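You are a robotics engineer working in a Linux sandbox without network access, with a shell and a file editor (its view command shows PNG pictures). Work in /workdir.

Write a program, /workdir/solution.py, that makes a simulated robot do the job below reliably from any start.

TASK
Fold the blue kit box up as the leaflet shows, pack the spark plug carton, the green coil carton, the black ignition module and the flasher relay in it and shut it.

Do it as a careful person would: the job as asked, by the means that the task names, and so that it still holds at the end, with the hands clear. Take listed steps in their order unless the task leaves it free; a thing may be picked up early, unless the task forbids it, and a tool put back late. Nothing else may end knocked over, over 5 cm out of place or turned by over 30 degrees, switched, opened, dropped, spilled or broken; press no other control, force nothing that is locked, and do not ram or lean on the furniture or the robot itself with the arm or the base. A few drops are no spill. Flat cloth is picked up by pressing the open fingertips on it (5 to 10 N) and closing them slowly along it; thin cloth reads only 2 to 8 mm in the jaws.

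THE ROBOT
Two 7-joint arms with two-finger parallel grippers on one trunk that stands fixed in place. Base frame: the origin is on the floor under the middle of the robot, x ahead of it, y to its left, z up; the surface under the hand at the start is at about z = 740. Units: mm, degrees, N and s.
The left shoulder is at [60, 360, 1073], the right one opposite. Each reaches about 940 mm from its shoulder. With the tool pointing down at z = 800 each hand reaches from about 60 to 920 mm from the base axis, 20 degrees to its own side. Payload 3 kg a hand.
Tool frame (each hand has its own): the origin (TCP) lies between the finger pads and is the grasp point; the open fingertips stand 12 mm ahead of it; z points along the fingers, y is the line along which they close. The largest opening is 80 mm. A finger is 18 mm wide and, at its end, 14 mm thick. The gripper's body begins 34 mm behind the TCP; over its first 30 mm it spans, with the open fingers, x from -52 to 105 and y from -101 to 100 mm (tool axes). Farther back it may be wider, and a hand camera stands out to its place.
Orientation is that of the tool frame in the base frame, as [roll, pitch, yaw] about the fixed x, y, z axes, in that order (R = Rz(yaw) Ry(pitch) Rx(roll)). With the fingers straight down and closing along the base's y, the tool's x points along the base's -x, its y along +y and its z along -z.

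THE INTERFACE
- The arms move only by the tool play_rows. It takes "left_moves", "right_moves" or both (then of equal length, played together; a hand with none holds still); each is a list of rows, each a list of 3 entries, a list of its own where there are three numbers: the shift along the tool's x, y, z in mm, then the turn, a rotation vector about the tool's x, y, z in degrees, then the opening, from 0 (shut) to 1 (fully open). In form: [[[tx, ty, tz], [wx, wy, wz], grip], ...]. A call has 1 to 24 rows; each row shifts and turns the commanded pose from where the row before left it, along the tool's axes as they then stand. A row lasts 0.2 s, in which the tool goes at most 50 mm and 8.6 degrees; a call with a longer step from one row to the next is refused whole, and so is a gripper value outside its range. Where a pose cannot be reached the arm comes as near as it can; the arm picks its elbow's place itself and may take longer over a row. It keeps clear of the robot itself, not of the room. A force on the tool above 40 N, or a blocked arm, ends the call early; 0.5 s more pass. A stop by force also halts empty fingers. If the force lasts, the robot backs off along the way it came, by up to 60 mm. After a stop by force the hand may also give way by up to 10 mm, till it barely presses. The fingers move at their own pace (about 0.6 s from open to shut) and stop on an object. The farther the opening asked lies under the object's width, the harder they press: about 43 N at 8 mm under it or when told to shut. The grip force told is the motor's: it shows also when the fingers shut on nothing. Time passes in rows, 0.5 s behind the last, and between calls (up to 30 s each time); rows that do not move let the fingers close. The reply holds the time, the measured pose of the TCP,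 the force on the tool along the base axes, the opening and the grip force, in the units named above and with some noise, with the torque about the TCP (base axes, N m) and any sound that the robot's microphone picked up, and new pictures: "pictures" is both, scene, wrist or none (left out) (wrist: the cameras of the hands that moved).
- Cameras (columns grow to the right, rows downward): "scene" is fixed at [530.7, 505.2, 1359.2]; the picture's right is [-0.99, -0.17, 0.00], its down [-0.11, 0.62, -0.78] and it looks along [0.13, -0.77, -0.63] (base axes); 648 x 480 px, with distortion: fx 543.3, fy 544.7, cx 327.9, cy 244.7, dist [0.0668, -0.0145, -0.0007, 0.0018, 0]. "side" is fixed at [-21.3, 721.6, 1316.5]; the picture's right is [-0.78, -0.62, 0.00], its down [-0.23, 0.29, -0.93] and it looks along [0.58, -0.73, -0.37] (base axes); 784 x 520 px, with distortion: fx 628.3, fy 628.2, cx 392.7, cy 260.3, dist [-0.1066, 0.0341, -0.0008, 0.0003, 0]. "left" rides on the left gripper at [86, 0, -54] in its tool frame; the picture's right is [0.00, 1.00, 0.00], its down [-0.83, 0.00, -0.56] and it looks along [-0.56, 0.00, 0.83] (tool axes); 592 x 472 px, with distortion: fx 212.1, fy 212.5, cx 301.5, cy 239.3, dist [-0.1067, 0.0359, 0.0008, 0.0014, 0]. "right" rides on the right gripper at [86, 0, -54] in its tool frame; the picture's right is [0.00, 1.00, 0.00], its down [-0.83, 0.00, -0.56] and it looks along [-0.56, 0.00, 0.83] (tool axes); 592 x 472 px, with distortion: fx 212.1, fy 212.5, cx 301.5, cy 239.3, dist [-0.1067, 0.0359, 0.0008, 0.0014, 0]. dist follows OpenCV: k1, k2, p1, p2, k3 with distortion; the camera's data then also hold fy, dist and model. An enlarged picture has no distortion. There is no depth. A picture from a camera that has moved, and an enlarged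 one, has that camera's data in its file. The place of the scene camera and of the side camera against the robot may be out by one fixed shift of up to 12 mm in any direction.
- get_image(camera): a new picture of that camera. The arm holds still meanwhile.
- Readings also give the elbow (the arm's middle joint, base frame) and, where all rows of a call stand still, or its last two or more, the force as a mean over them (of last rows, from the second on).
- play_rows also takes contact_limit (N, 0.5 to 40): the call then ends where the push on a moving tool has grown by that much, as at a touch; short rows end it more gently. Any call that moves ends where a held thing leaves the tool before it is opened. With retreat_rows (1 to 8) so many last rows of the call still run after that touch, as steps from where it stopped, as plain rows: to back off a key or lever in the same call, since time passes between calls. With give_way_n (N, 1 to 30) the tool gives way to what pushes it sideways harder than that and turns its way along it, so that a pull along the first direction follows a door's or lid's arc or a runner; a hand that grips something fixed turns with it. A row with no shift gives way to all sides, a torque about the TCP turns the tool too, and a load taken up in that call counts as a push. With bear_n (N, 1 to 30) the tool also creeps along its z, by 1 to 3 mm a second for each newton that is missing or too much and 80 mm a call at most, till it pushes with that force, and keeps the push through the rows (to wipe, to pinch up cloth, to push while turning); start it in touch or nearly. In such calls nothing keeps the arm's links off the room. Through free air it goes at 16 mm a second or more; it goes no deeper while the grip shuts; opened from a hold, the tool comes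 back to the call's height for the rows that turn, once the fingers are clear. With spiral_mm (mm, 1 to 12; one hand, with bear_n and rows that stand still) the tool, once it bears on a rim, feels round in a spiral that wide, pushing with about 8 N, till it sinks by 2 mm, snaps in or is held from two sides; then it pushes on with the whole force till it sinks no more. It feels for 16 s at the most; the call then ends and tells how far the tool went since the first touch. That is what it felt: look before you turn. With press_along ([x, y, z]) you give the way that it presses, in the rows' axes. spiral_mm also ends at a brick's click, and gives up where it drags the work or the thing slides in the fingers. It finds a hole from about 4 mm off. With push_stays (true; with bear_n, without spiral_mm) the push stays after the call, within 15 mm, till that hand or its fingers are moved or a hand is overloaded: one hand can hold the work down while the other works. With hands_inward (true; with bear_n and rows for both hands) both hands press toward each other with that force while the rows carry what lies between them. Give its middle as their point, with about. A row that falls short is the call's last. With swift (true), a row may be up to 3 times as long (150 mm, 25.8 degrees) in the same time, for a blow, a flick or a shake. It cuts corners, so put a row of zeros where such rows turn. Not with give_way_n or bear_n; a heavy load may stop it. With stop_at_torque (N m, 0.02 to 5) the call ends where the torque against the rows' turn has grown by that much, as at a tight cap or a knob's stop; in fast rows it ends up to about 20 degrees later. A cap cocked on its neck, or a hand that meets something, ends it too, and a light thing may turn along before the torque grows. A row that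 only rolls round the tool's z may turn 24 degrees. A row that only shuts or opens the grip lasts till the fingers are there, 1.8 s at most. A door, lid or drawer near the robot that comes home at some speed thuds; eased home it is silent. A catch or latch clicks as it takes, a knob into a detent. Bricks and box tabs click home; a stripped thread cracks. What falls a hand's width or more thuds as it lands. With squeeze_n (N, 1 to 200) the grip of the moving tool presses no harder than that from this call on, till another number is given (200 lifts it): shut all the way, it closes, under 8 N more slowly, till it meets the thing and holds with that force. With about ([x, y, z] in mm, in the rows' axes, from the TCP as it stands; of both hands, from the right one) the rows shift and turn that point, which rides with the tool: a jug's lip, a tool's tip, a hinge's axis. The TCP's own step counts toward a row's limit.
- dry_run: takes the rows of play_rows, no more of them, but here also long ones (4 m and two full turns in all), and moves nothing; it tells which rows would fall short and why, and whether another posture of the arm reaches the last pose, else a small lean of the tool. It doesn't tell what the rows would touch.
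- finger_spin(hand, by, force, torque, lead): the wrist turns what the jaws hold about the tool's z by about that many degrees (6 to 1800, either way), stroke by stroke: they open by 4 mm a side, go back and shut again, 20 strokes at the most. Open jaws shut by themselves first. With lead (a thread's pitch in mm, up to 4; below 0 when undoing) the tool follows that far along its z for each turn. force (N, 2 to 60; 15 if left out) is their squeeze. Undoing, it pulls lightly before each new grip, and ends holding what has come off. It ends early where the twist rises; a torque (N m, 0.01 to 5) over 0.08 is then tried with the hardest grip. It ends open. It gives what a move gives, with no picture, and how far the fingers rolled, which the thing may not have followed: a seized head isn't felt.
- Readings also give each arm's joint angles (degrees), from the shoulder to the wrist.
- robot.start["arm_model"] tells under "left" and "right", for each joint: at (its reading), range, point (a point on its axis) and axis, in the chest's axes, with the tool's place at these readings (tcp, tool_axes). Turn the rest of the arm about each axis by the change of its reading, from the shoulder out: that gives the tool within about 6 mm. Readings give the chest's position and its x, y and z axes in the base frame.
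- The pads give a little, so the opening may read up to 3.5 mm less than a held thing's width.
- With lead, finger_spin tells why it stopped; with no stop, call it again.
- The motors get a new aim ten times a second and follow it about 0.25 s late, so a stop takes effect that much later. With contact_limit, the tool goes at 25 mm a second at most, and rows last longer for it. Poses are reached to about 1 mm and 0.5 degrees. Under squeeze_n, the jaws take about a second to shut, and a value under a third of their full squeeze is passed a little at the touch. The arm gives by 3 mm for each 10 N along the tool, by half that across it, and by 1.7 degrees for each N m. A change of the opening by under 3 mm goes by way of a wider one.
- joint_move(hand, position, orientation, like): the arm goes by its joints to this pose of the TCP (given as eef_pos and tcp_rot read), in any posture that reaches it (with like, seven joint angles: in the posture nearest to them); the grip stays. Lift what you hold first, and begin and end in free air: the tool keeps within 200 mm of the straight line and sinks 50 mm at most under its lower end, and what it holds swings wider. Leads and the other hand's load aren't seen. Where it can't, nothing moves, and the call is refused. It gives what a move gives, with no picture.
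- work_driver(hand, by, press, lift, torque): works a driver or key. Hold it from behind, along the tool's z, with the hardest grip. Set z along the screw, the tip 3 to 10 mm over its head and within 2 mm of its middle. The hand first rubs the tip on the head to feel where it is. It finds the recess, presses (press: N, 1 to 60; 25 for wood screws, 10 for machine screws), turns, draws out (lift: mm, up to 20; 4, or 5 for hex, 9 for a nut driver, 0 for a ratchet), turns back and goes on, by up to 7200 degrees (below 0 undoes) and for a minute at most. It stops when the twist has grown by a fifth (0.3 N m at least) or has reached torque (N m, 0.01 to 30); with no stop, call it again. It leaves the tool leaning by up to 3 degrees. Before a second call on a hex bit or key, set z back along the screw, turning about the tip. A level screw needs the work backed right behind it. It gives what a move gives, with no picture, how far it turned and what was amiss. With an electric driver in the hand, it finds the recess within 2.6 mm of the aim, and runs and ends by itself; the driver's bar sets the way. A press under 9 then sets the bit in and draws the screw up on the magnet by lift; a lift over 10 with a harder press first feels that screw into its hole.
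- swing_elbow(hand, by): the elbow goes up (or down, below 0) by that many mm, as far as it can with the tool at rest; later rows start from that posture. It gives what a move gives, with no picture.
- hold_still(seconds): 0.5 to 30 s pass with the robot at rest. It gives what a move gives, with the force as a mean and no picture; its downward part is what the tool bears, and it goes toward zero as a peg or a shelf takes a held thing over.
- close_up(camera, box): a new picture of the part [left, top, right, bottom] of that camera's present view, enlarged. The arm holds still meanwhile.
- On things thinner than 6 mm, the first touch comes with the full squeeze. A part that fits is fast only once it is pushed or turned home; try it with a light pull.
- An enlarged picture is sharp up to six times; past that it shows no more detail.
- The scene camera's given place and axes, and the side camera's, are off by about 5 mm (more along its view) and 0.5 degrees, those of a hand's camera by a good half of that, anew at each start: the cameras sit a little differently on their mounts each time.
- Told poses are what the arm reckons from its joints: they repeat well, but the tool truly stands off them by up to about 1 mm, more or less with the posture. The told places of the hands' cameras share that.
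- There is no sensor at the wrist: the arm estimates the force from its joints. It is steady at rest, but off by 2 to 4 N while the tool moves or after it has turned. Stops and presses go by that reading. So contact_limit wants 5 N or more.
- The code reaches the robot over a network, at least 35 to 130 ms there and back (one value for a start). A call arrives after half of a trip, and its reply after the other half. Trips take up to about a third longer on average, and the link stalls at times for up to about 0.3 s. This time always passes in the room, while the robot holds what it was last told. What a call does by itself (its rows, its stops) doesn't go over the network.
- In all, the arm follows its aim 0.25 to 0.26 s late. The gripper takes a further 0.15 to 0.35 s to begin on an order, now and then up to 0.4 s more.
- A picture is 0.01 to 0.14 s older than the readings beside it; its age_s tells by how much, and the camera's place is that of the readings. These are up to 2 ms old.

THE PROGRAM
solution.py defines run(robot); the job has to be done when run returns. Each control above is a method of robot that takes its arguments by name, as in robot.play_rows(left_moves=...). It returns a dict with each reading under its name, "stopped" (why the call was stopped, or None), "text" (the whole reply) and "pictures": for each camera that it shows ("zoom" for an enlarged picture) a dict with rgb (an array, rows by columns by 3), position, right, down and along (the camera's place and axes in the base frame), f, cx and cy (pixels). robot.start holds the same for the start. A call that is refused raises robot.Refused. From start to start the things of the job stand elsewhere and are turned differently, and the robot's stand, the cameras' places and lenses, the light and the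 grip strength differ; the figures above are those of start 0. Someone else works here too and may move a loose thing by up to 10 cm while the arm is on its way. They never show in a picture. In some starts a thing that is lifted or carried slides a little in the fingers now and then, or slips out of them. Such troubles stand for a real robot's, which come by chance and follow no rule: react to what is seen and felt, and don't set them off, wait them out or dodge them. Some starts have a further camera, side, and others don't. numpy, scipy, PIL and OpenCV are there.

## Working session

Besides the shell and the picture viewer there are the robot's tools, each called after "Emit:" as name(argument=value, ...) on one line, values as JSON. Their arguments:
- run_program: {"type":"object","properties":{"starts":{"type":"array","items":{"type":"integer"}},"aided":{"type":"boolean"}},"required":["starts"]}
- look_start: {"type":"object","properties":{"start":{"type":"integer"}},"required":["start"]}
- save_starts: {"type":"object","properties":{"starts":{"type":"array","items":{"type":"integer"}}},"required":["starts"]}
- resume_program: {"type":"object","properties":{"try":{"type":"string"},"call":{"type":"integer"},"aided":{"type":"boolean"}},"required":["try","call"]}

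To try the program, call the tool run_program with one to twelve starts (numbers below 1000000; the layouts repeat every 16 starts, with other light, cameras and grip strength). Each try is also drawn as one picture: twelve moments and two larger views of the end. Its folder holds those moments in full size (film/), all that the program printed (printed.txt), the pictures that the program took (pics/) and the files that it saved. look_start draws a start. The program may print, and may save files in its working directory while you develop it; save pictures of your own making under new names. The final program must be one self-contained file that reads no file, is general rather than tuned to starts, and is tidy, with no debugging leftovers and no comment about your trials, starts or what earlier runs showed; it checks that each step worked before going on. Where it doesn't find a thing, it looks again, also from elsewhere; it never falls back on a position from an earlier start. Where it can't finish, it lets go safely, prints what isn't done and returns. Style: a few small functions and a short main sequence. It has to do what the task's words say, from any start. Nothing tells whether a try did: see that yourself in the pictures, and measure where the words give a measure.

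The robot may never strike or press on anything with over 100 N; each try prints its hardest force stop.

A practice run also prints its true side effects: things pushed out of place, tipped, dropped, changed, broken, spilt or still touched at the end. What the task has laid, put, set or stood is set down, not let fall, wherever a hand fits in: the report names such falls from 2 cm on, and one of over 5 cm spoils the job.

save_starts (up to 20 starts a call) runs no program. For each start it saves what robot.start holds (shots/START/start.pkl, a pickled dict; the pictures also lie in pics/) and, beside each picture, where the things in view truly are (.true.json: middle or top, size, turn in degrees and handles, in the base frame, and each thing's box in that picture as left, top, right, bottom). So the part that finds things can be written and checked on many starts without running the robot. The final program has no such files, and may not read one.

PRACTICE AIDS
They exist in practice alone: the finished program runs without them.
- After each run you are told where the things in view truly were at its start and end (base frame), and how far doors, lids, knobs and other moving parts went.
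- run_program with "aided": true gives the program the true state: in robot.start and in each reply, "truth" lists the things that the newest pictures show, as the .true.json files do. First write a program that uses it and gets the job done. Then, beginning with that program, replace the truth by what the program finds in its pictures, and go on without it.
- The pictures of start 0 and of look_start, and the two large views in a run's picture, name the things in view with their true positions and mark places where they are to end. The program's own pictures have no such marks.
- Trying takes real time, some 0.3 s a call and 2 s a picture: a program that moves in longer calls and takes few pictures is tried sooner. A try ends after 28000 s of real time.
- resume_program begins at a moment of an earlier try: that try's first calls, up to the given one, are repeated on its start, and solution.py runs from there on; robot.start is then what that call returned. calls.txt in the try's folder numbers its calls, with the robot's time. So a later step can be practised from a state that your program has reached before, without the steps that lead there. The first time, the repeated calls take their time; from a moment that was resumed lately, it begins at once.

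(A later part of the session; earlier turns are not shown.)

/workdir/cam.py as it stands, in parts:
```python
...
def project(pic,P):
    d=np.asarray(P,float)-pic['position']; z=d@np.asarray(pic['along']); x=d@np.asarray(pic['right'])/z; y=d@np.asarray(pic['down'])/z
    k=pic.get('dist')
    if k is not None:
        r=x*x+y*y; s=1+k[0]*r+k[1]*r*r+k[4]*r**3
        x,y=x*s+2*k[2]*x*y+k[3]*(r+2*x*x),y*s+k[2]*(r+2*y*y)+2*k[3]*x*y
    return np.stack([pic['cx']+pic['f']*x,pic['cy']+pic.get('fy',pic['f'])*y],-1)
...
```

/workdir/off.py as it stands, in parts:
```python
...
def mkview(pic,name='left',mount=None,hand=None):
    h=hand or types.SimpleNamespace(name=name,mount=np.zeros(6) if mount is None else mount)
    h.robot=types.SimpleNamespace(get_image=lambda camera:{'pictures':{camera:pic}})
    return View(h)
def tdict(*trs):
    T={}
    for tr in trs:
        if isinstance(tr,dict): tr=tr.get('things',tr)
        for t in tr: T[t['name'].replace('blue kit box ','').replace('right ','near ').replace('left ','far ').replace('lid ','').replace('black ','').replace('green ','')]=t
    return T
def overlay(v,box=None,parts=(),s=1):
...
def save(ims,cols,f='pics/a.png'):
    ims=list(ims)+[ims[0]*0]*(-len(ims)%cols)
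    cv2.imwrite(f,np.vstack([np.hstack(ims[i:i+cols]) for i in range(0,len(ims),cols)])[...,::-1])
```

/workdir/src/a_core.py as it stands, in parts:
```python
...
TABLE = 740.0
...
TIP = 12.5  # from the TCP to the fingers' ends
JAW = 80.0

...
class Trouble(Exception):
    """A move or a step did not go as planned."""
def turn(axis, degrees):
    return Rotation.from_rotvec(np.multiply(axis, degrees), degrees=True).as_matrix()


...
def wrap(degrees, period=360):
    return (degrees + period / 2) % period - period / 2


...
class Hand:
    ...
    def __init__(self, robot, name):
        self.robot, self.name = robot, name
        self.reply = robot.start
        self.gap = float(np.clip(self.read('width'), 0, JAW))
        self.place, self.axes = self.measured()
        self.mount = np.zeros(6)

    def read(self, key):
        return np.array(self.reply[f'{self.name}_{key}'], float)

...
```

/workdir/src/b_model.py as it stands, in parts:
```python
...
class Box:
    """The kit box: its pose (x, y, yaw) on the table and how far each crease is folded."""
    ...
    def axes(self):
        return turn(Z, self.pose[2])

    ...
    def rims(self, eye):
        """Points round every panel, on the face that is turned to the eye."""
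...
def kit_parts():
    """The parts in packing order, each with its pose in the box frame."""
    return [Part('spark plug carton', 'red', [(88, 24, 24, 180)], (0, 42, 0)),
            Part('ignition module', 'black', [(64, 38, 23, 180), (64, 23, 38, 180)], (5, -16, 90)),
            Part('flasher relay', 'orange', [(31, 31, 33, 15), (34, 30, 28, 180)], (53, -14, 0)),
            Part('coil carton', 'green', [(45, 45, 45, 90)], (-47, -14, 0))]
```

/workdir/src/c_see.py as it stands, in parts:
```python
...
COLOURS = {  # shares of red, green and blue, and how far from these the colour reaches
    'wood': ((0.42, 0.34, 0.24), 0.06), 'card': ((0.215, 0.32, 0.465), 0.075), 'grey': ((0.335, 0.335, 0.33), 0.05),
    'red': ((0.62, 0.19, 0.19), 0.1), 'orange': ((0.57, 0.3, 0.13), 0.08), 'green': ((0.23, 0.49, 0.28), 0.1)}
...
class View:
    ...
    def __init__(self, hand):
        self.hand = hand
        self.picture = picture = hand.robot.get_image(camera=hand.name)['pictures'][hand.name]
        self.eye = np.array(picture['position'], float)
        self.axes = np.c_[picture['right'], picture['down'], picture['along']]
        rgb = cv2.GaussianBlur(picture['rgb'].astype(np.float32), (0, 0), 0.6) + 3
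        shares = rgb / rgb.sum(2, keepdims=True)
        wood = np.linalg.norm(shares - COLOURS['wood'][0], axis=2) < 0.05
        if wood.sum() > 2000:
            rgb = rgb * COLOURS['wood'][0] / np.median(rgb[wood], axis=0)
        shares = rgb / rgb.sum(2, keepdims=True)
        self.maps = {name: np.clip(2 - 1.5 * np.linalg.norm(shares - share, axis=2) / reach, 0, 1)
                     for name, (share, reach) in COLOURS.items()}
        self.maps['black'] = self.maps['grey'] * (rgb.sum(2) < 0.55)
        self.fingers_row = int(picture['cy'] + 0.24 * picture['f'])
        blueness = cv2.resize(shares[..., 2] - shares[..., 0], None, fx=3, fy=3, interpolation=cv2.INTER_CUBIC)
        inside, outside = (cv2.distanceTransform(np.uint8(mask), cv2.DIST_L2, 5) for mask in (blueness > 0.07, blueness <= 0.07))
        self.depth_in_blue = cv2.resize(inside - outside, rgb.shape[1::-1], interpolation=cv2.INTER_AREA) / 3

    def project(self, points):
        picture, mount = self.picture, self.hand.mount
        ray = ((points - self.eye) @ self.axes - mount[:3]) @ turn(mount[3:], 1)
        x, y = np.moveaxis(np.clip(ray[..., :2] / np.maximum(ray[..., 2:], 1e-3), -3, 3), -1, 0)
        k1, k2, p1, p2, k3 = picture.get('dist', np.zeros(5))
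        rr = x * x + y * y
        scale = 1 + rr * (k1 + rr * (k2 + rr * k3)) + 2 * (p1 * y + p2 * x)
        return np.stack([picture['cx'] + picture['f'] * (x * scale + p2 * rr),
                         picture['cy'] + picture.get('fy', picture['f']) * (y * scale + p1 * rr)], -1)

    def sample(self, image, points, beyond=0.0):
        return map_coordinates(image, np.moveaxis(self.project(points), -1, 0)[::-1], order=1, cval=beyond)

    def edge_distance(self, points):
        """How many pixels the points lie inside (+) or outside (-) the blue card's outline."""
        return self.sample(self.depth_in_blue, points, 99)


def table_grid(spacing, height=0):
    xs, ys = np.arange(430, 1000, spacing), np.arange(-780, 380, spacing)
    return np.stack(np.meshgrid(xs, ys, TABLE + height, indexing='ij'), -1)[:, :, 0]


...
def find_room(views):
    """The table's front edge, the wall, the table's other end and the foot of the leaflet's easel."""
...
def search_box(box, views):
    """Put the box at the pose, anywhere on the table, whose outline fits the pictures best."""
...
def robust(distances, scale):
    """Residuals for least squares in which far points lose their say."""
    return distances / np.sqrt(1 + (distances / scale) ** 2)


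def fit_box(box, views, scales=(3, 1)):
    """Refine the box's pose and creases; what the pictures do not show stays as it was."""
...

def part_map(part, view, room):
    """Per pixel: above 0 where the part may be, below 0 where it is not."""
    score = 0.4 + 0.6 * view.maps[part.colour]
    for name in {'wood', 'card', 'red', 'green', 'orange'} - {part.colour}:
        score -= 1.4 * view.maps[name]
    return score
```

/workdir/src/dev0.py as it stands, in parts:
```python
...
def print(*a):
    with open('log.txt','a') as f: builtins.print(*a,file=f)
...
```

View /workdir/pics/a.png

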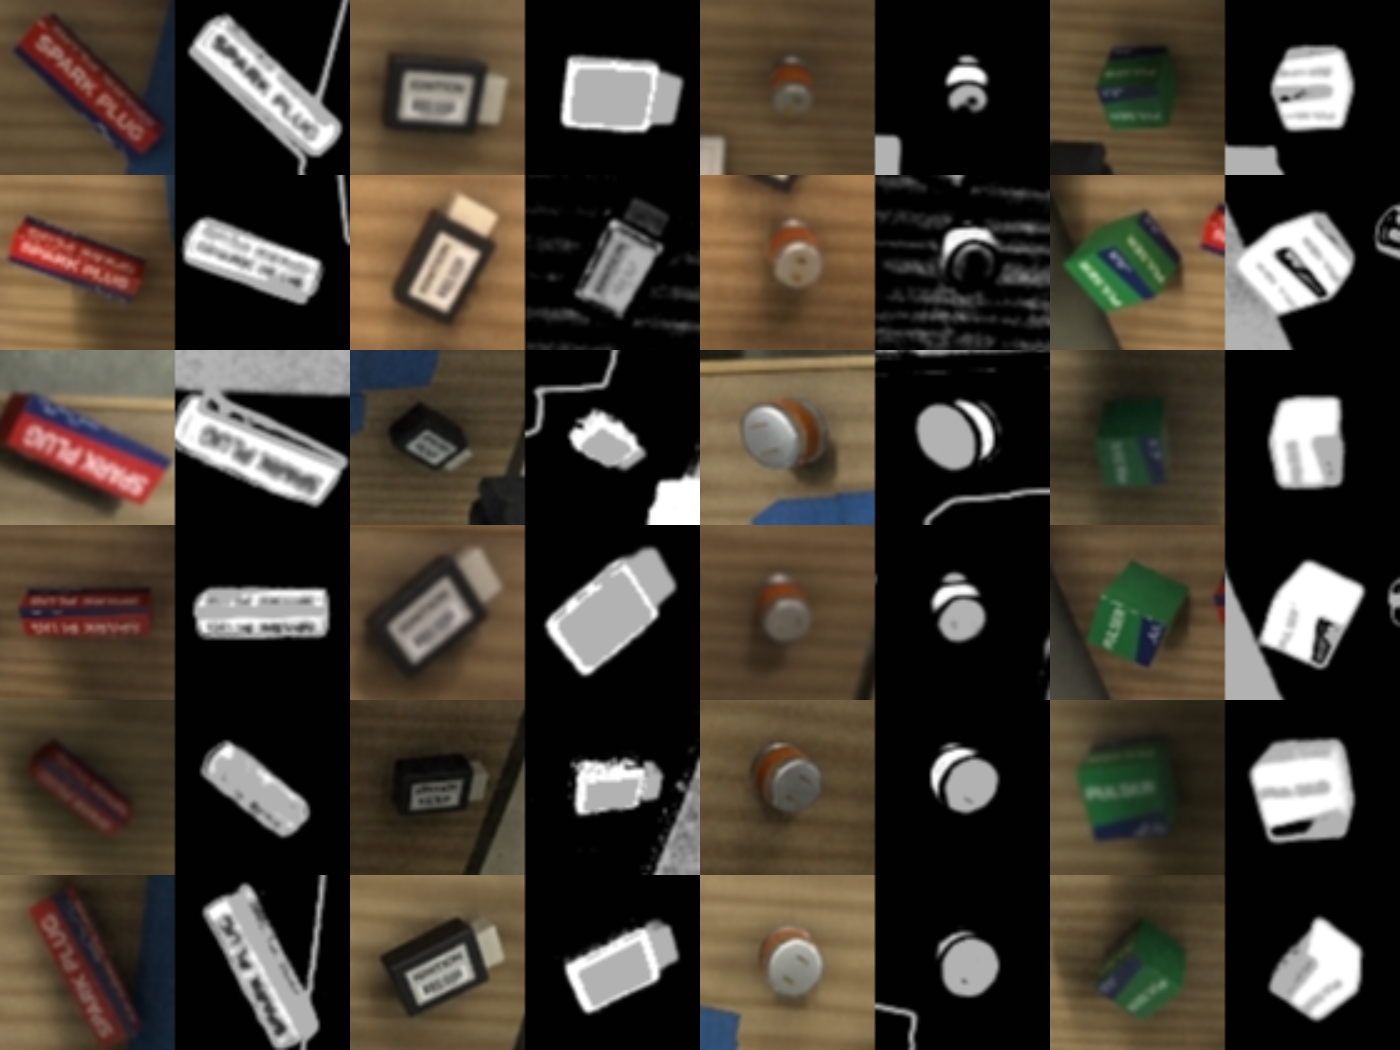

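```bash
cd /workdir && python3 - <<'E'
s=open('src/c_see.py').read()
a=s.index("        rgb = cv2.GaussianBlur"); b=s.index("        blueness =")
s=s[:a]+'''        rgb = cv2.GaussianBlur(picture['rgb'].astype(np.float32), (0, 0), 0.6) + 3
        rgb *= self.balance(rgb)
        shares = rgb / rgb.sum(2, keepdims=True)
        self.clear = np.ones(rgb.shape[:2], np.float32)
        self.clear[int(picture['cy'] + 0.24 * picture['f']):] = 0  # the hand's own fingers show below
        self.maps = {name: self.clear * np.clip(2 - 1.5 * np.linalg.norm(shares - np.float32(share), axis=2) / reach, 0, 1)
                     for name, (share, reach) in COLOURS.items()}
        self.maps['black'] = self.maps['grey'] * (rgb.sum(2) < 0.55)
'''+s[b:]
s=s.replace('''    def project(self, points):''','''    def balance(self, rgb):
        """Gains that give the table's wood its usual colour."""
        middle = table_grid(4)[25:95, 45:240].reshape(-1, 3)
        colours = np.stack([self.sample(channel, middle) for channel in cv2.split(rgb)], -1)
        wood = colours[colours[:, 0] > 1.35 * colours[:, 2]]
        if len(wood) > 500:
            self.hand.gains = COLOURS['wood'][0] / np.median(wood, axis=0)
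        return self.hand.gains

    def project(self, points):''')
s=s.replace("[::-1], order=1, cval=beyond)","[::-1], float, order=1, cval=beyond)")
s=s[:s.index("def part_map")]+'''def calibrate(hand, box, views):
    """Correct the camera's mounting so that its views of the flat blank agree with one another."""
    start = box.pose

    def residuals(values, scale):
        box.pose, hand.mount = start + values[:3], values[3:]
        return np.concatenate([robust(view.edge_distance(box.rims(view.eye)), scale) for view in views]
                              + [hand.mount * np.repeat((0.2, 2), 3)])
    values = np.r_[0, 0, 0, hand.mount]
    for scale in (8, 3, 1):
        values = least_squares(residuals, values, args=(scale,), max_nfev=25).x
    residuals(values, 1)


def part_evidence(part, view):
    """Per pixel: above 0 where the part may be, below 0 where it is not."""
    others = {'wood', 'card', 'red', 'green', 'orange', 'black'} - {part.colour}
    return 0.4 * view.clear + 0.6 * view.maps[part.colour] - 1.4 * np.max([view.maps[name] for name in others], 0)


def climb(score, start, steps):
    """The nearest peak of a score, and its height."""
    best, height = np.array(start, float), score(start)
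    for scale in (1, 0.5, 0.25, 0.1):
        while True:
            trials = best + scale * np.r_[np.diag(steps), -np.diag(steps)]
            heights = [score(trial) for trial in trials]
            if max(heights) <= height:
                break
            best, height = trials[np.argmax(heights)], max(heights)
    return height, best


def find_part(part, views, room):
    """Fit the part's outline where its colour shows most. False if nothing there is like it."""
    grid = table_grid(4, 0.7 * part.shape[2])
    x, y = grid[..., 0], grid[..., 1]
    on_table = (x > room.front) & (y > room.wall + 10) & (y < room.end - 10)
    on_table &= (x < room.easel + 10) | (y < room.easel_from - 10) | (y > room.easel_to + 10)
    colour = np.max([view.sample(view.maps[part.colour], grid) for view in views], 0)
    colour = cv2.GaussianBlur(colour * on_table, (0, 0), part.shape[0] / 14)
    if colour.max() < 0.05:
        return False
    middle = grid.reshape(-1, 3)[colour.argmax(), :2]
    evidence = [part_evidence(part, view) for view in views]

    def cover(pose, shape, images=evidence):
        total = 0
        for view, image in zip(views, images):
            mask = np.zeros(image.shape, np.uint8)
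            corners = np.clip(view.project(part.corners(pose, shape)), -999, 1999)
            cv2.fillConvexPoly(mask, cv2.convexHull(np.int32(16 * corners)), 1, shift=4)
            total += cv2.mean(image, mask)[0] * cv2.countNonZero(mask)
        return total
    fits = [(*climb(lambda pose: favour * cover(pose, shape), (*middle, yaw), (6, 6, 15)), shape)
            for shape, favour in zip(part.shapes, (1, 0.85)) for yaw in range(0, shape[3], 45)]
    _, pose, shape = max(fits, key=lambda fit: fit[0])
    if cover(pose, shape) < 0.25 * cover(pose, shape, [view.clear for view in views]):
        return False
    part.pose, part.shape = pose, shape
    return True
'''
open('src/c_see.py','w').write(s)
s=open('src/a_core.py').read()
s=s.replace("        self.mount = np.zeros(6)\n","        self.mount, self.gains = np.zeros(6), np.full(3, 1 / 300)\n")
open('src/a_core.py','w').write(s)
E
cat > t1.py <<'E'
from off import *
ims=[]
for s in range(12):
    D=pickle.load(open(f'runs/050_start{s}/survey.pkl','rb')); T=tdict(D['left'][1],D['right'][1])
    t=time.time(); V=[mkview(D[h][0],h) for h in ('left','right')]
    room=find_room(V); t1=time.time()
    b=Box((0,0,0)); search_box(b,V); t2=time.time(); p0=b.pose; fit_box(b,V,(8,3,1)); t3=time.time()
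    tb=T['blue kit box']; tp=np.r_[tb['centre'][:2],tb['yaw']%360]
    o=[]
    for p in kit_parts():
        ok=find_part(p,V,room._replace(easel=990)); q=T[p.name]
        o.append(str(np.round(np.r_[p.pose[:2]-q['centre'][:2],wrap(p.pose[2]-q['yaw'],p.shape[3]),p.shapes.index(p.shape)]).astype(int)) if ok else 'NONE')
    print(s,np.array(room)[:3],np.round(b.pose-tp,1),np.abs(list(b.angles.values())).max().round(1),*o,'%.1f %.1f %.1f %.1f'%(t1-t,t2-t1,t3-t2,time.time()-t3))
E
python3 t1.py
```

```text
0 [ 505. -687.  213.] [ 2.5  1.  -0.2] 7.5 [2 3 1 0] [ 2 -4  7  1] NONE [6 2 4 0] 0.3 2.2 0.7 0.7
1 [ 499. -699.  216.] [-3.1  2.6 -0.2] 9.8 [-4 -4  6  0] [-5  2 -1  1] NONE [  1 -12  -1   0] 0.3 3.1 0.5 0.7
2 [ 502. -645.  258.] [-0.9 -3.9 -0.5] 4.8 [ 0 -4 -3  0] [16  1 -6  0] NONE [-1 -6 -6  0] 0.2 2.3 0.6 0.7
3 [ 502. -690.  207.] [-1.7  1.6 -0.5] 6.0 [-1  0  4  0] NONE NONE [-1  0 -1  0] 0.2 2.3 0.5 1.1
4 [ 502. -648.  261.] [-1.2 -3.1  0.2] 7.7 [ 2 -4 -2  0] NONE NONE [-1 -4 -2  0] 0.2 2.5 0.6 0.6
5 [ 505. -639.  264.] [1.8 0.9 0.5] 11.2 NONE NONE NONE [-1  3 -3  0] 0.3 2.4 0.5 0.5
6 [ 505. -687.  207.] [ 1.9 -4.1 -0.8] 16.1 [ 1  2 -1  0] NONE NONE [0 2 0 0] 0.2 2.2 0.6 0.6
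7 [ 505. -642.  258.] [ 1.3 -3.3  0.3] 17.4 [ 0 -3 -2  0] [ 4 12  0  0] NONE [ 1 -1  0  0] 0.2 2.1 0.5 0.7
8 [ 502. -696.  213.] [-0.5  1.4  0.4] 6.2 [ 4  5 12  0] [-125 -782  -38    0] NONE [-1 -2 -1  0] 0.2 2.2 0.6 1.1
9 [ 499. -636.  270.] [-2.5  3.4 -0.3] 8.4 [-2  2 -4  0] NONE NONE [-4  2 -2  0] 0.2 2.1 0.5 0.8
10 [ 505. -693.  210.] [ 1.  -5.4 -0.3] 12.1 [-1 -2 -1  0] [  20 -612   20    1] NONE [ 0 -4 -8  0] 0.2 2.2 0.6 1.0
11 [ 499. -642.  267.] [-3.3  1.5  0.1] 4.7 [-4 -4  0  0] NONE NONE [-5  1  9  0] 0.2 2.2 0.5 0.8
```

```bash
cd /workdir && cat > t2.py <<'E'
from off import *
ims=[]
for s in (1,4,5,8,10):
    D=pickle.load(open(f'runs/050_start{s}/survey.pkl','rb')); T=tdict(D['left'][1],D['right'][1])
    V=[mkview(D[h][0],h) for h in ('left','right')]
    for p in kit_parts()[:3]:
        v=V[T[p.name]['centre'][1]<-150]; q=v.project(np.array(T[p.name]['centre'])).astype(int); p.pose=np.r_[T[p.name]['centre'][:2],T[p.name]['yaw']]
        g=lambda m:np.uint8(np.clip(m,0,255))[...,None].repeat(3,2)
        ims.append(cv2.resize(np.hstack([cv2.getRectSubPix(i,(70,70),tuple(q*1.)) for i in (overlay(v,None,[p]),g(128+127*part_evidence(p,v)),g(255*v.maps[p.colour]))]),None,fx=2.5,fy=2.5))
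save(ims,3)
E
python3 t2.py
```

```text
(no output)
```

View /workdir/pics/a.png

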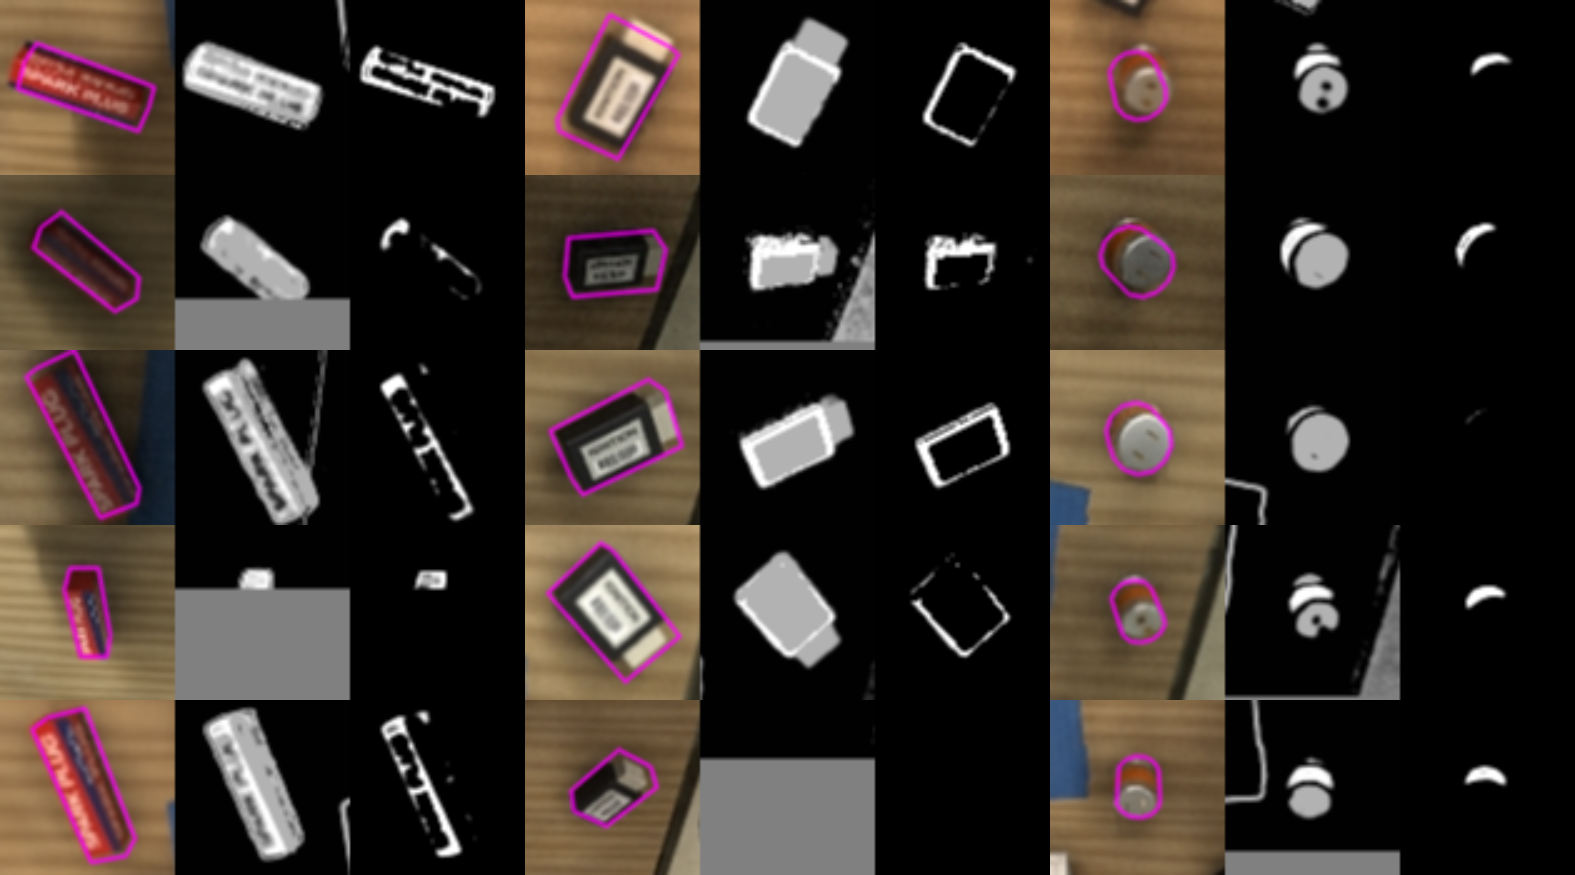

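```bash
cd /workdir && cat > src/c_see.py <<'E'


# ---------------------------------------------------------------- seeing

COLOURS = {  # lowest and highest (warmth, greenness), once the light's cast is taken out
    'wood': ((0.125, -0.03), (0.25, 0.05)), 'card': ((-1, -0.08), (-0.14, 0.03)), 'grey': ((-0.06, -0.035), (0.07, 0.035)),
    'red': ((0.05, -1), (1, -0.1)), 'green': ((-1, 0.09), (1, 1))}


class Room(namedtuple('Room', 'front wall end easel easel_from easel_to')):
    """The table's front edge (x), its two ends (y) and the foot of the leaflet's easel (x, y, y)."""

    def on_table(self, points, margin=0):
        x, y = points[..., 0], points[..., 1]
        beside_easel = (x < self.easel - margin) | (y < self.easel_from - margin) | (y > self.easel_to + margin)
        return (x > self.front + margin) & (y > self.wall + margin) & (y < self.end - margin) & beside_easel


class View:
    """A new picture from a hand's camera, sorted by colour."""

    def __init__(self, hand):
        self.hand = hand
        self.picture = picture = hand.robot.get_image(camera=hand.name)['pictures'][hand.name]
        self.eye = np.array(picture['position'], float)
        self.axes = np.c_[picture['right'], picture['down'], picture['along']]
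        self.lens = np.array([[picture['f'], 0, picture['cx']], [0, picture.get('fy', picture['f']), picture['cy']], [0, 0, 1]])
        self.distortion = np.array(picture.get('dist', np.zeros(5)), float)
        rgb = cv2.GaussianBlur(picture['rgb'].astype(np.float32), (0, 0), 0.6) + 3
        self.ground, self.clear = self.trace(rgb.shape[:2])
        wood = rgb[self.clear & (np.abs(self.ground - WORK_AREA) < (150, 400)).all(2) & (rgb[..., 0] > 1.35 * rgb[..., 2])]
        if len(wood) > 5000:
            hand.gains = np.float32((0.42, 0.34, 0.24) / np.median(wood, axis=0))
        red, green, blue = cv2.split(rgb * hand.gains / (rgb @ hand.gains)[..., None])
        tint = cv2.merge([red - blue, green - (red + blue) / 2])
        self.maps = {name: cv2.inRange(tint, *bounds) // 255 for name, bounds in COLOURS.items()}
        things = cv2.morphologyEx(1 - self.maps['wood'] - self.maps['card'], cv2.MORPH_OPEN, np.ones((3, 3)))
        self.maps['any'] = cv2.morphologyEx(things, cv2.MORPH_CLOSE, np.ones((5, 5)))
        card = cv2.resize(blue - red, None, fx=3, fy=3, interpolation=cv2.INTER_CUBIC) > 0.07
        inside, outside = (cv2.distanceTransform(np.uint8(mask), cv2.DIST_L2, 5) for mask in (card, ~card))
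        self.depth_in_card = cv2.resize(inside - outside, rgb.shape[1::-1], interpolation=cv2.INTER_AREA) / 3

    def trace(self, shape):
        """Where each pixel looks on the table's plane, and which look down steeply and past the fingers."""
        pixels = np.float32(np.indices(shape)[::-1].transpose(1, 2, 0))
        flat = cv2.undistortPoints(pixels.reshape(-1, 1, 2), self.lens, self.distortion).reshape(pixels.shape)
        rays = np.dstack([flat, np.ones(shape)]) @ self.axes.T
        slope = rays[..., :2] / np.maximum(-rays[..., 2:], 1e-3)
        return self.eye[:2] + slope * (self.eye[2] - TABLE), (np.linalg.norm(slope, axis=2) < 2) & (flat[..., 1] < 0.24)

    def project(self, points):
        ray = ((points - self.eye) @ self.axes - self.hand.mount[:3]) @ turn(self.hand.mount[3:], 1)
        flat = np.clip(ray[..., :2] / np.maximum(ray[..., 2:], 1e-3), -3, 3)
        k1, k2, p1, p2, k3 = self.distortion
        rr = (flat ** 2).sum(-1, keepdims=True)
        bent = flat * (1 + rr * (k1 + rr * (k2 + rr * k3)) + 2 * flat @ [[p2], [p1]]) + rr * (p2, p1)
        return bent @ self.lens[:2, :2] + self.lens[:2, 2]

    def sample(self, image, points, beyond=0.0):
        return map_coordinates(image, np.moveaxis(self.project(points), -1, 0)[::-1], float, order=1, cval=beyond)

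    def edge_distance(self, points):
        """How many pixels the points lie inside (+) or outside (-) the blue card's outline."""
        return self.sample(self.depth_in_card, points, 99)


def table_grid(spacing, height=0):
    xs, ys = np.arange(430, 1000, spacing), np.arange(-780, 380, spacing)
    return np.stack(np.meshgrid(xs, ys, TABLE + height, indexing='ij'), -1)[:, :, 0]


def longest_run(flags, values):
    runs, count = label(flags)
    if not count:
        raise Trouble('the table does not look as expected')
    inside = values[runs == np.argmax(np.bincount(runs)[1:]) + 1]
    return inside[0], inside[-1]


def find_room(views):
    grid = table_grid(3)
    xs, ys = grid[:, 0, 0], grid[0, :, 1]
    wood, card = (np.max([view.sample(view.maps[name] * view.clear, grid) for view in views], 0) > 0.5 for name in ('wood', 'card'))
    wall, end = longest_run((wood | card)[(xs > 550) & (xs < 800)].mean(0) > 0.2, ys)
    across = (ys > wall) & (ys < end)
    front, _ = longest_run(wood[:, across].mean(1) > 0.1, xs)
    first, last = longest_run(across & (wood[(xs > 890) & (xs < 930)].mean(0) < 0.3), ys)
    leaflet = ~(wood | card)[:, (ys > first) & (ys < last)]
    easel, _ = longest_run((xs > 780) & (leaflet.mean(1) > 0.15), xs)
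    return Room(front, wall, end, easel - 5, first, last)


def misfit(distances, cap):
    """Rim points may lie hidden within the blue, so those outside it count for more."""
    return np.where(distances > 0, np.minimum(distances, cap), np.minimum(-distances, 1.5 * cap)).mean(-1)


def search_box(box, views):
    """Put the box at the pose, anywhere on the table, whose outline fits the pictures best."""
    shifts = table_grid(14)[5:30, 25:68].reshape(-1, 1, 3) - TABLE * Z
    found = []
    for yaw in range(0, 360, 5):
        rims = Box((0, 0, yaw), box.angles).rims(views[0].eye)[::7]
        costs = sum(misfit(view.edge_distance(rims + shifts), 8) for view in views)
        found.append((costs.min(), *shifts[costs.argmin(), 0, :2], yaw))
    box.pose = np.array(min(found)[1:], float)


def scan_crease(box, views, name):
    """Set one crease to the angle at which its panel fits the pictures best."""
    def cost(angle):
        trial = Box(box.pose, {**box.angles, name: angle})
        return sum(misfit(view.edge_distance(trial.rims(view.eye)), 3) for view in views) + 1e-4 * abs(angle - box.angles[name])
    box.angles[name] = min(np.arange(-10.0, 125, 2.5), key=cost)


def fit_outline(box, views, apply, spreads, scales):
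    """Least squares on the card's outline; apply() sets the unknowns, which are expected within their spreads of 0."""
    def residuals(change, scale):
        apply(change * spreads)
        distances = np.concatenate([view.edge_distance(box.rims(view.eye)) for view in views]) / scale
        return np.r_[distances / np.hypot(1, distances), change]
    change = np.zeros(len(spreads))
    for scale in scales:
        change = least_squares(lambda values: residuals(values - 1, scale), change + 1, max_nfev=20).x - 1
    apply(change * spreads)


def fit_box(box, views, scales=(4, 1.5)):
    """Refine the box's pose and its folded creases; what the pictures do not show stays as it was."""
    pose, folded = box.pose, {name: angle for name, angle in box.angles.items() if angle > 10}

    def apply(change):
        box.pose = pose + change[:3]
        box.angles.update({name: angle + more for (name, angle), more in zip(folded.items(), change[3:])})
    fit_outline(box, views, apply, np.r_[10, 10, 4, [5] * len(folded)], scales)


def fit_mount(hand, box, views):
    """Correct a camera's mounting so that its views of the flat blank agree with one another."""
    pose = box.pose

    def apply(change):
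        box.pose, hand.mount = pose + change[:3], change[3:]
    fit_outline(box, views, apply, np.r_[10, 10, 4, [5] * 3, [0.5] * 3], (10, 4, 1.5))


def climb(score, start, steps):
    """The height and the place of a score's nearest peak."""
    best, height = np.array(start, float), score(start)
    for scale in (1, 0.5, 0.25, 0.1):
        while True:
            trials = best + scale * np.r_[np.diag(steps), -np.diag(steps)]
            heights = [score(trial) for trial in trials]
            if max(heights) <= height:
                break
            best, height = trials[np.argmax(heights)], max(heights)
    return height, best


def silhouette(view, corners):
    hull = cv2.convexHull(np.int32(16 * np.clip(view.project(corners), -999, 1999)))
    return cv2.fillConvexPoly(np.zeros(view.clear.shape, np.uint8), hull, 1, shift=4)


def find_part(part, evidence):
    """Fit a part's outline where its colour shows most. False if nothing there is like it."""
    def cover(pose, shape, images=evidence):
        masks = {view: silhouette(view, part.corners(pose, shape)) for view in images}
        return sum(cv2.mean(images[view], mask)[0] * cv2.countNonZero(mask) for view, mask in masks.items())
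    grid = table_grid(4, 0.7 * part.shape[2])
    colour = np.max([view.sample(view.maps[part.colour] * (image > 0.5), grid) for view, image in evidence.items()], 0)
    colour = cv2.GaussianBlur(colour, (0, 0), part.shape[0] / 12)
    if colour.max() < 0.04:
        return False
    middle = grid.reshape(-1, 3)[colour.argmax(), :2]
    fits = [(*climb(lambda pose: favour * cover(pose, shape), (*middle, yaw), (6, 6, 15)), shape)
            for shape, favour in zip(part.shapes, (1, 0.85)) for yaw in range(0, shape[3], 45)]
    _, pose, shape = max(fits, key=lambda fit: fit[0])
    if max(cv2.mean(image, silhouette(view, part.corners(pose, shape)))[0] for view, image in evidence.items()) < 0.4:
        return False
    part.pose, part.shape = pose, shape
    return True


def find_parts(parts, views, room):
    """The parts that the views show; the plainest colours come first, and each part hides its own pixels from the rest."""
    evidence = {}
    for view in views:
        sure = room.on_table(view.ground, 4) | (view.maps['red'] + view.maps['green'] > 0)
        evidence[view] = cv2.blur(np.where(sure, 2.0 * view.maps['any'] - 1, 0.3 * view.maps['grey']) * view.clear, (3, 3))
    found = []
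    for part in sorted(parts, key=lambda part: ('green', 'red', 'grey', 'any').index(part.colour)):
        if find_part(part, evidence):
            found.append(part)
        if part.pose is not None:
            for view, image in evidence.items():
                image[cv2.dilate(silhouette(view, part.corners(part.pose)), np.ones((7, 7))) > 0] = 0
    return found
E
sed -i "s/'black', \[(64, 38, 23, 180), (64, 23, 38, 180)\]/'grey', [(62, 37, 22, 180), (62, 22, 37, 180)]/; s/'orange', \[(31, 31, 33, 15), (34, 30, 28, 180)\]/'any', [(30, 30, 32, 15), (33, 29, 27, 180)]/" src/b_model.py
sed -i 's/np.full(3, 1 \/ 300)/np.ones(3, np.float32)/; s/^JAW = 80.0/JAW = 80.0\nWORK_AREA = (670, -200)/' src/a_core.py
cat > t1.py <<'E'
from off import *
ims=[]
for s in range(12):
    D=pickle.load(open(f'runs/050_start{s}/survey.pkl','rb')); T=tdict(D['left'][1],D['right'][1])
    t=time.time(); V=[mkview(D[h][0],h) for h in ('left','right')]
    room=find_room(V); t1=time.time()
    b=Box((0,0,0)); search_box(b,V); t2=time.time(); p0=b.pose; fit_box(b,V,(8,3,1.5)); t3=time.time()
    tb=T['blue kit box']; tp=np.r_[tb['centre'][:2],tb['yaw']%360]
    o=[]; P=kit_parts(); F=find_parts(P,V,room._replace(easel=840,easel_from=-450,easel_to=110))
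    for p in P:
        ok=p in F; q=T[p.name]
        o.append(str(np.round(np.r_[p.pose[:2]-q['centre'][:2],wrap(p.pose[2]-q['yaw'],p.shape[3]),p.shapes.index(p.shape)]).astype(int)) if ok else 'NONE')
    print(s,np.array(room)[:3],np.round(b.pose-tp,1),*o,'%.1f %.1f %.1f %.1f'%(t1-t,t2-t1,t3-t2,time.time()-t3))
E
python3 t1.py
```

```text
0 [ 505. -687.  213.] [ 2.4  1.2 -0.2] [ 0  2 -1  0] [ 3  3 -1  0] [ 0  3 -3  0] [ 0  2 -3  0] 0.3 2.8 0.2 1.0
1 [ 499. -699.  216.] [-2.9  3.4 -0.4] [-1 -5  1  0] [-2  7 -5  0] [-3  6 -2  0] [ -2 -10  -1   0] 0.2 2.9 0.2 0.8
2 [ 502. -642.  249.] [-0.7 -4.6 -0.4] [ 1 -5 -4  0] [ 10  -1 -12   0] [ 3 -5  5  0] [-1 -4 -2  0] 0.2 2.9 0.1 0.6
3 [ 502. -687.  207.] [-2.3  2.  -0.3] [-2  0  2  0] [ 0 -1 -3  0] [-3 -3  2  0] [-1  0 -2  0] 0.2 2.7 0.2 0.7
4 [ 502. -648.  261.] [-2.3 -2.8  0.3] [ 2 -5 -2  0] [-3  0 13  0] [-3  0  5  0] [ 0 -4  0  0] 0.2 2.7 0.1 0.7
5 [ 505. -636.  264.] [0.2 1.  0.1] [4 0 0 0] [ 4  4 -1  0] [ 1  3 -6  0] [1 3 1 0] 0.2 2.7 0.2 0.6
6 [ 505. -687.  204.] [ 0.7 -4.  -0.5] [ 1  2 -1  0] [ 4 -4  8  0] [ 0 -3 -7  0] [1 1 3 0] 0.2 2.8 0.1 0.7
7 [ 505. -642.  255.] [ 0.5 -3.   0.4] [ 0 -2  0  0] [ 2  1 -8  0] [ 0 -3 -2  0] [ 0  0 -2  0] 0.2 2.7 0.1 0.7
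8 [ 502. -696.  210.] [-0.   1.9  0.1] NONE [0 2 3 0] [-6  0 -6  0] [ 0  0 -1  0] 0.2 2.9 0.2 0.7
9 [ 502. -636.  270.] [-2.5  3.4 -0.6] [-2  2 -6  0] [ 2  7 -3  0] [0 5 1 0] [-4  3 -2  0] 0.2 2.8 0.2 0.7
10 [ 505. -693.  210.] [ 0.9 -4.9 -0. ] [-1 -3  0  0] NONE [ 2 -2 -1  0] [-2 -2  4  0] 0.3 2.8 0.1 0.7
11 [ 499. -642.  267.] [-3.8  1.9  0.2] [-4 -1  0  0] [-2  6 -2  0] [-1  4 -2  0] [-5  0 -4  0] 0.2 2.9 0.1 0.7
```

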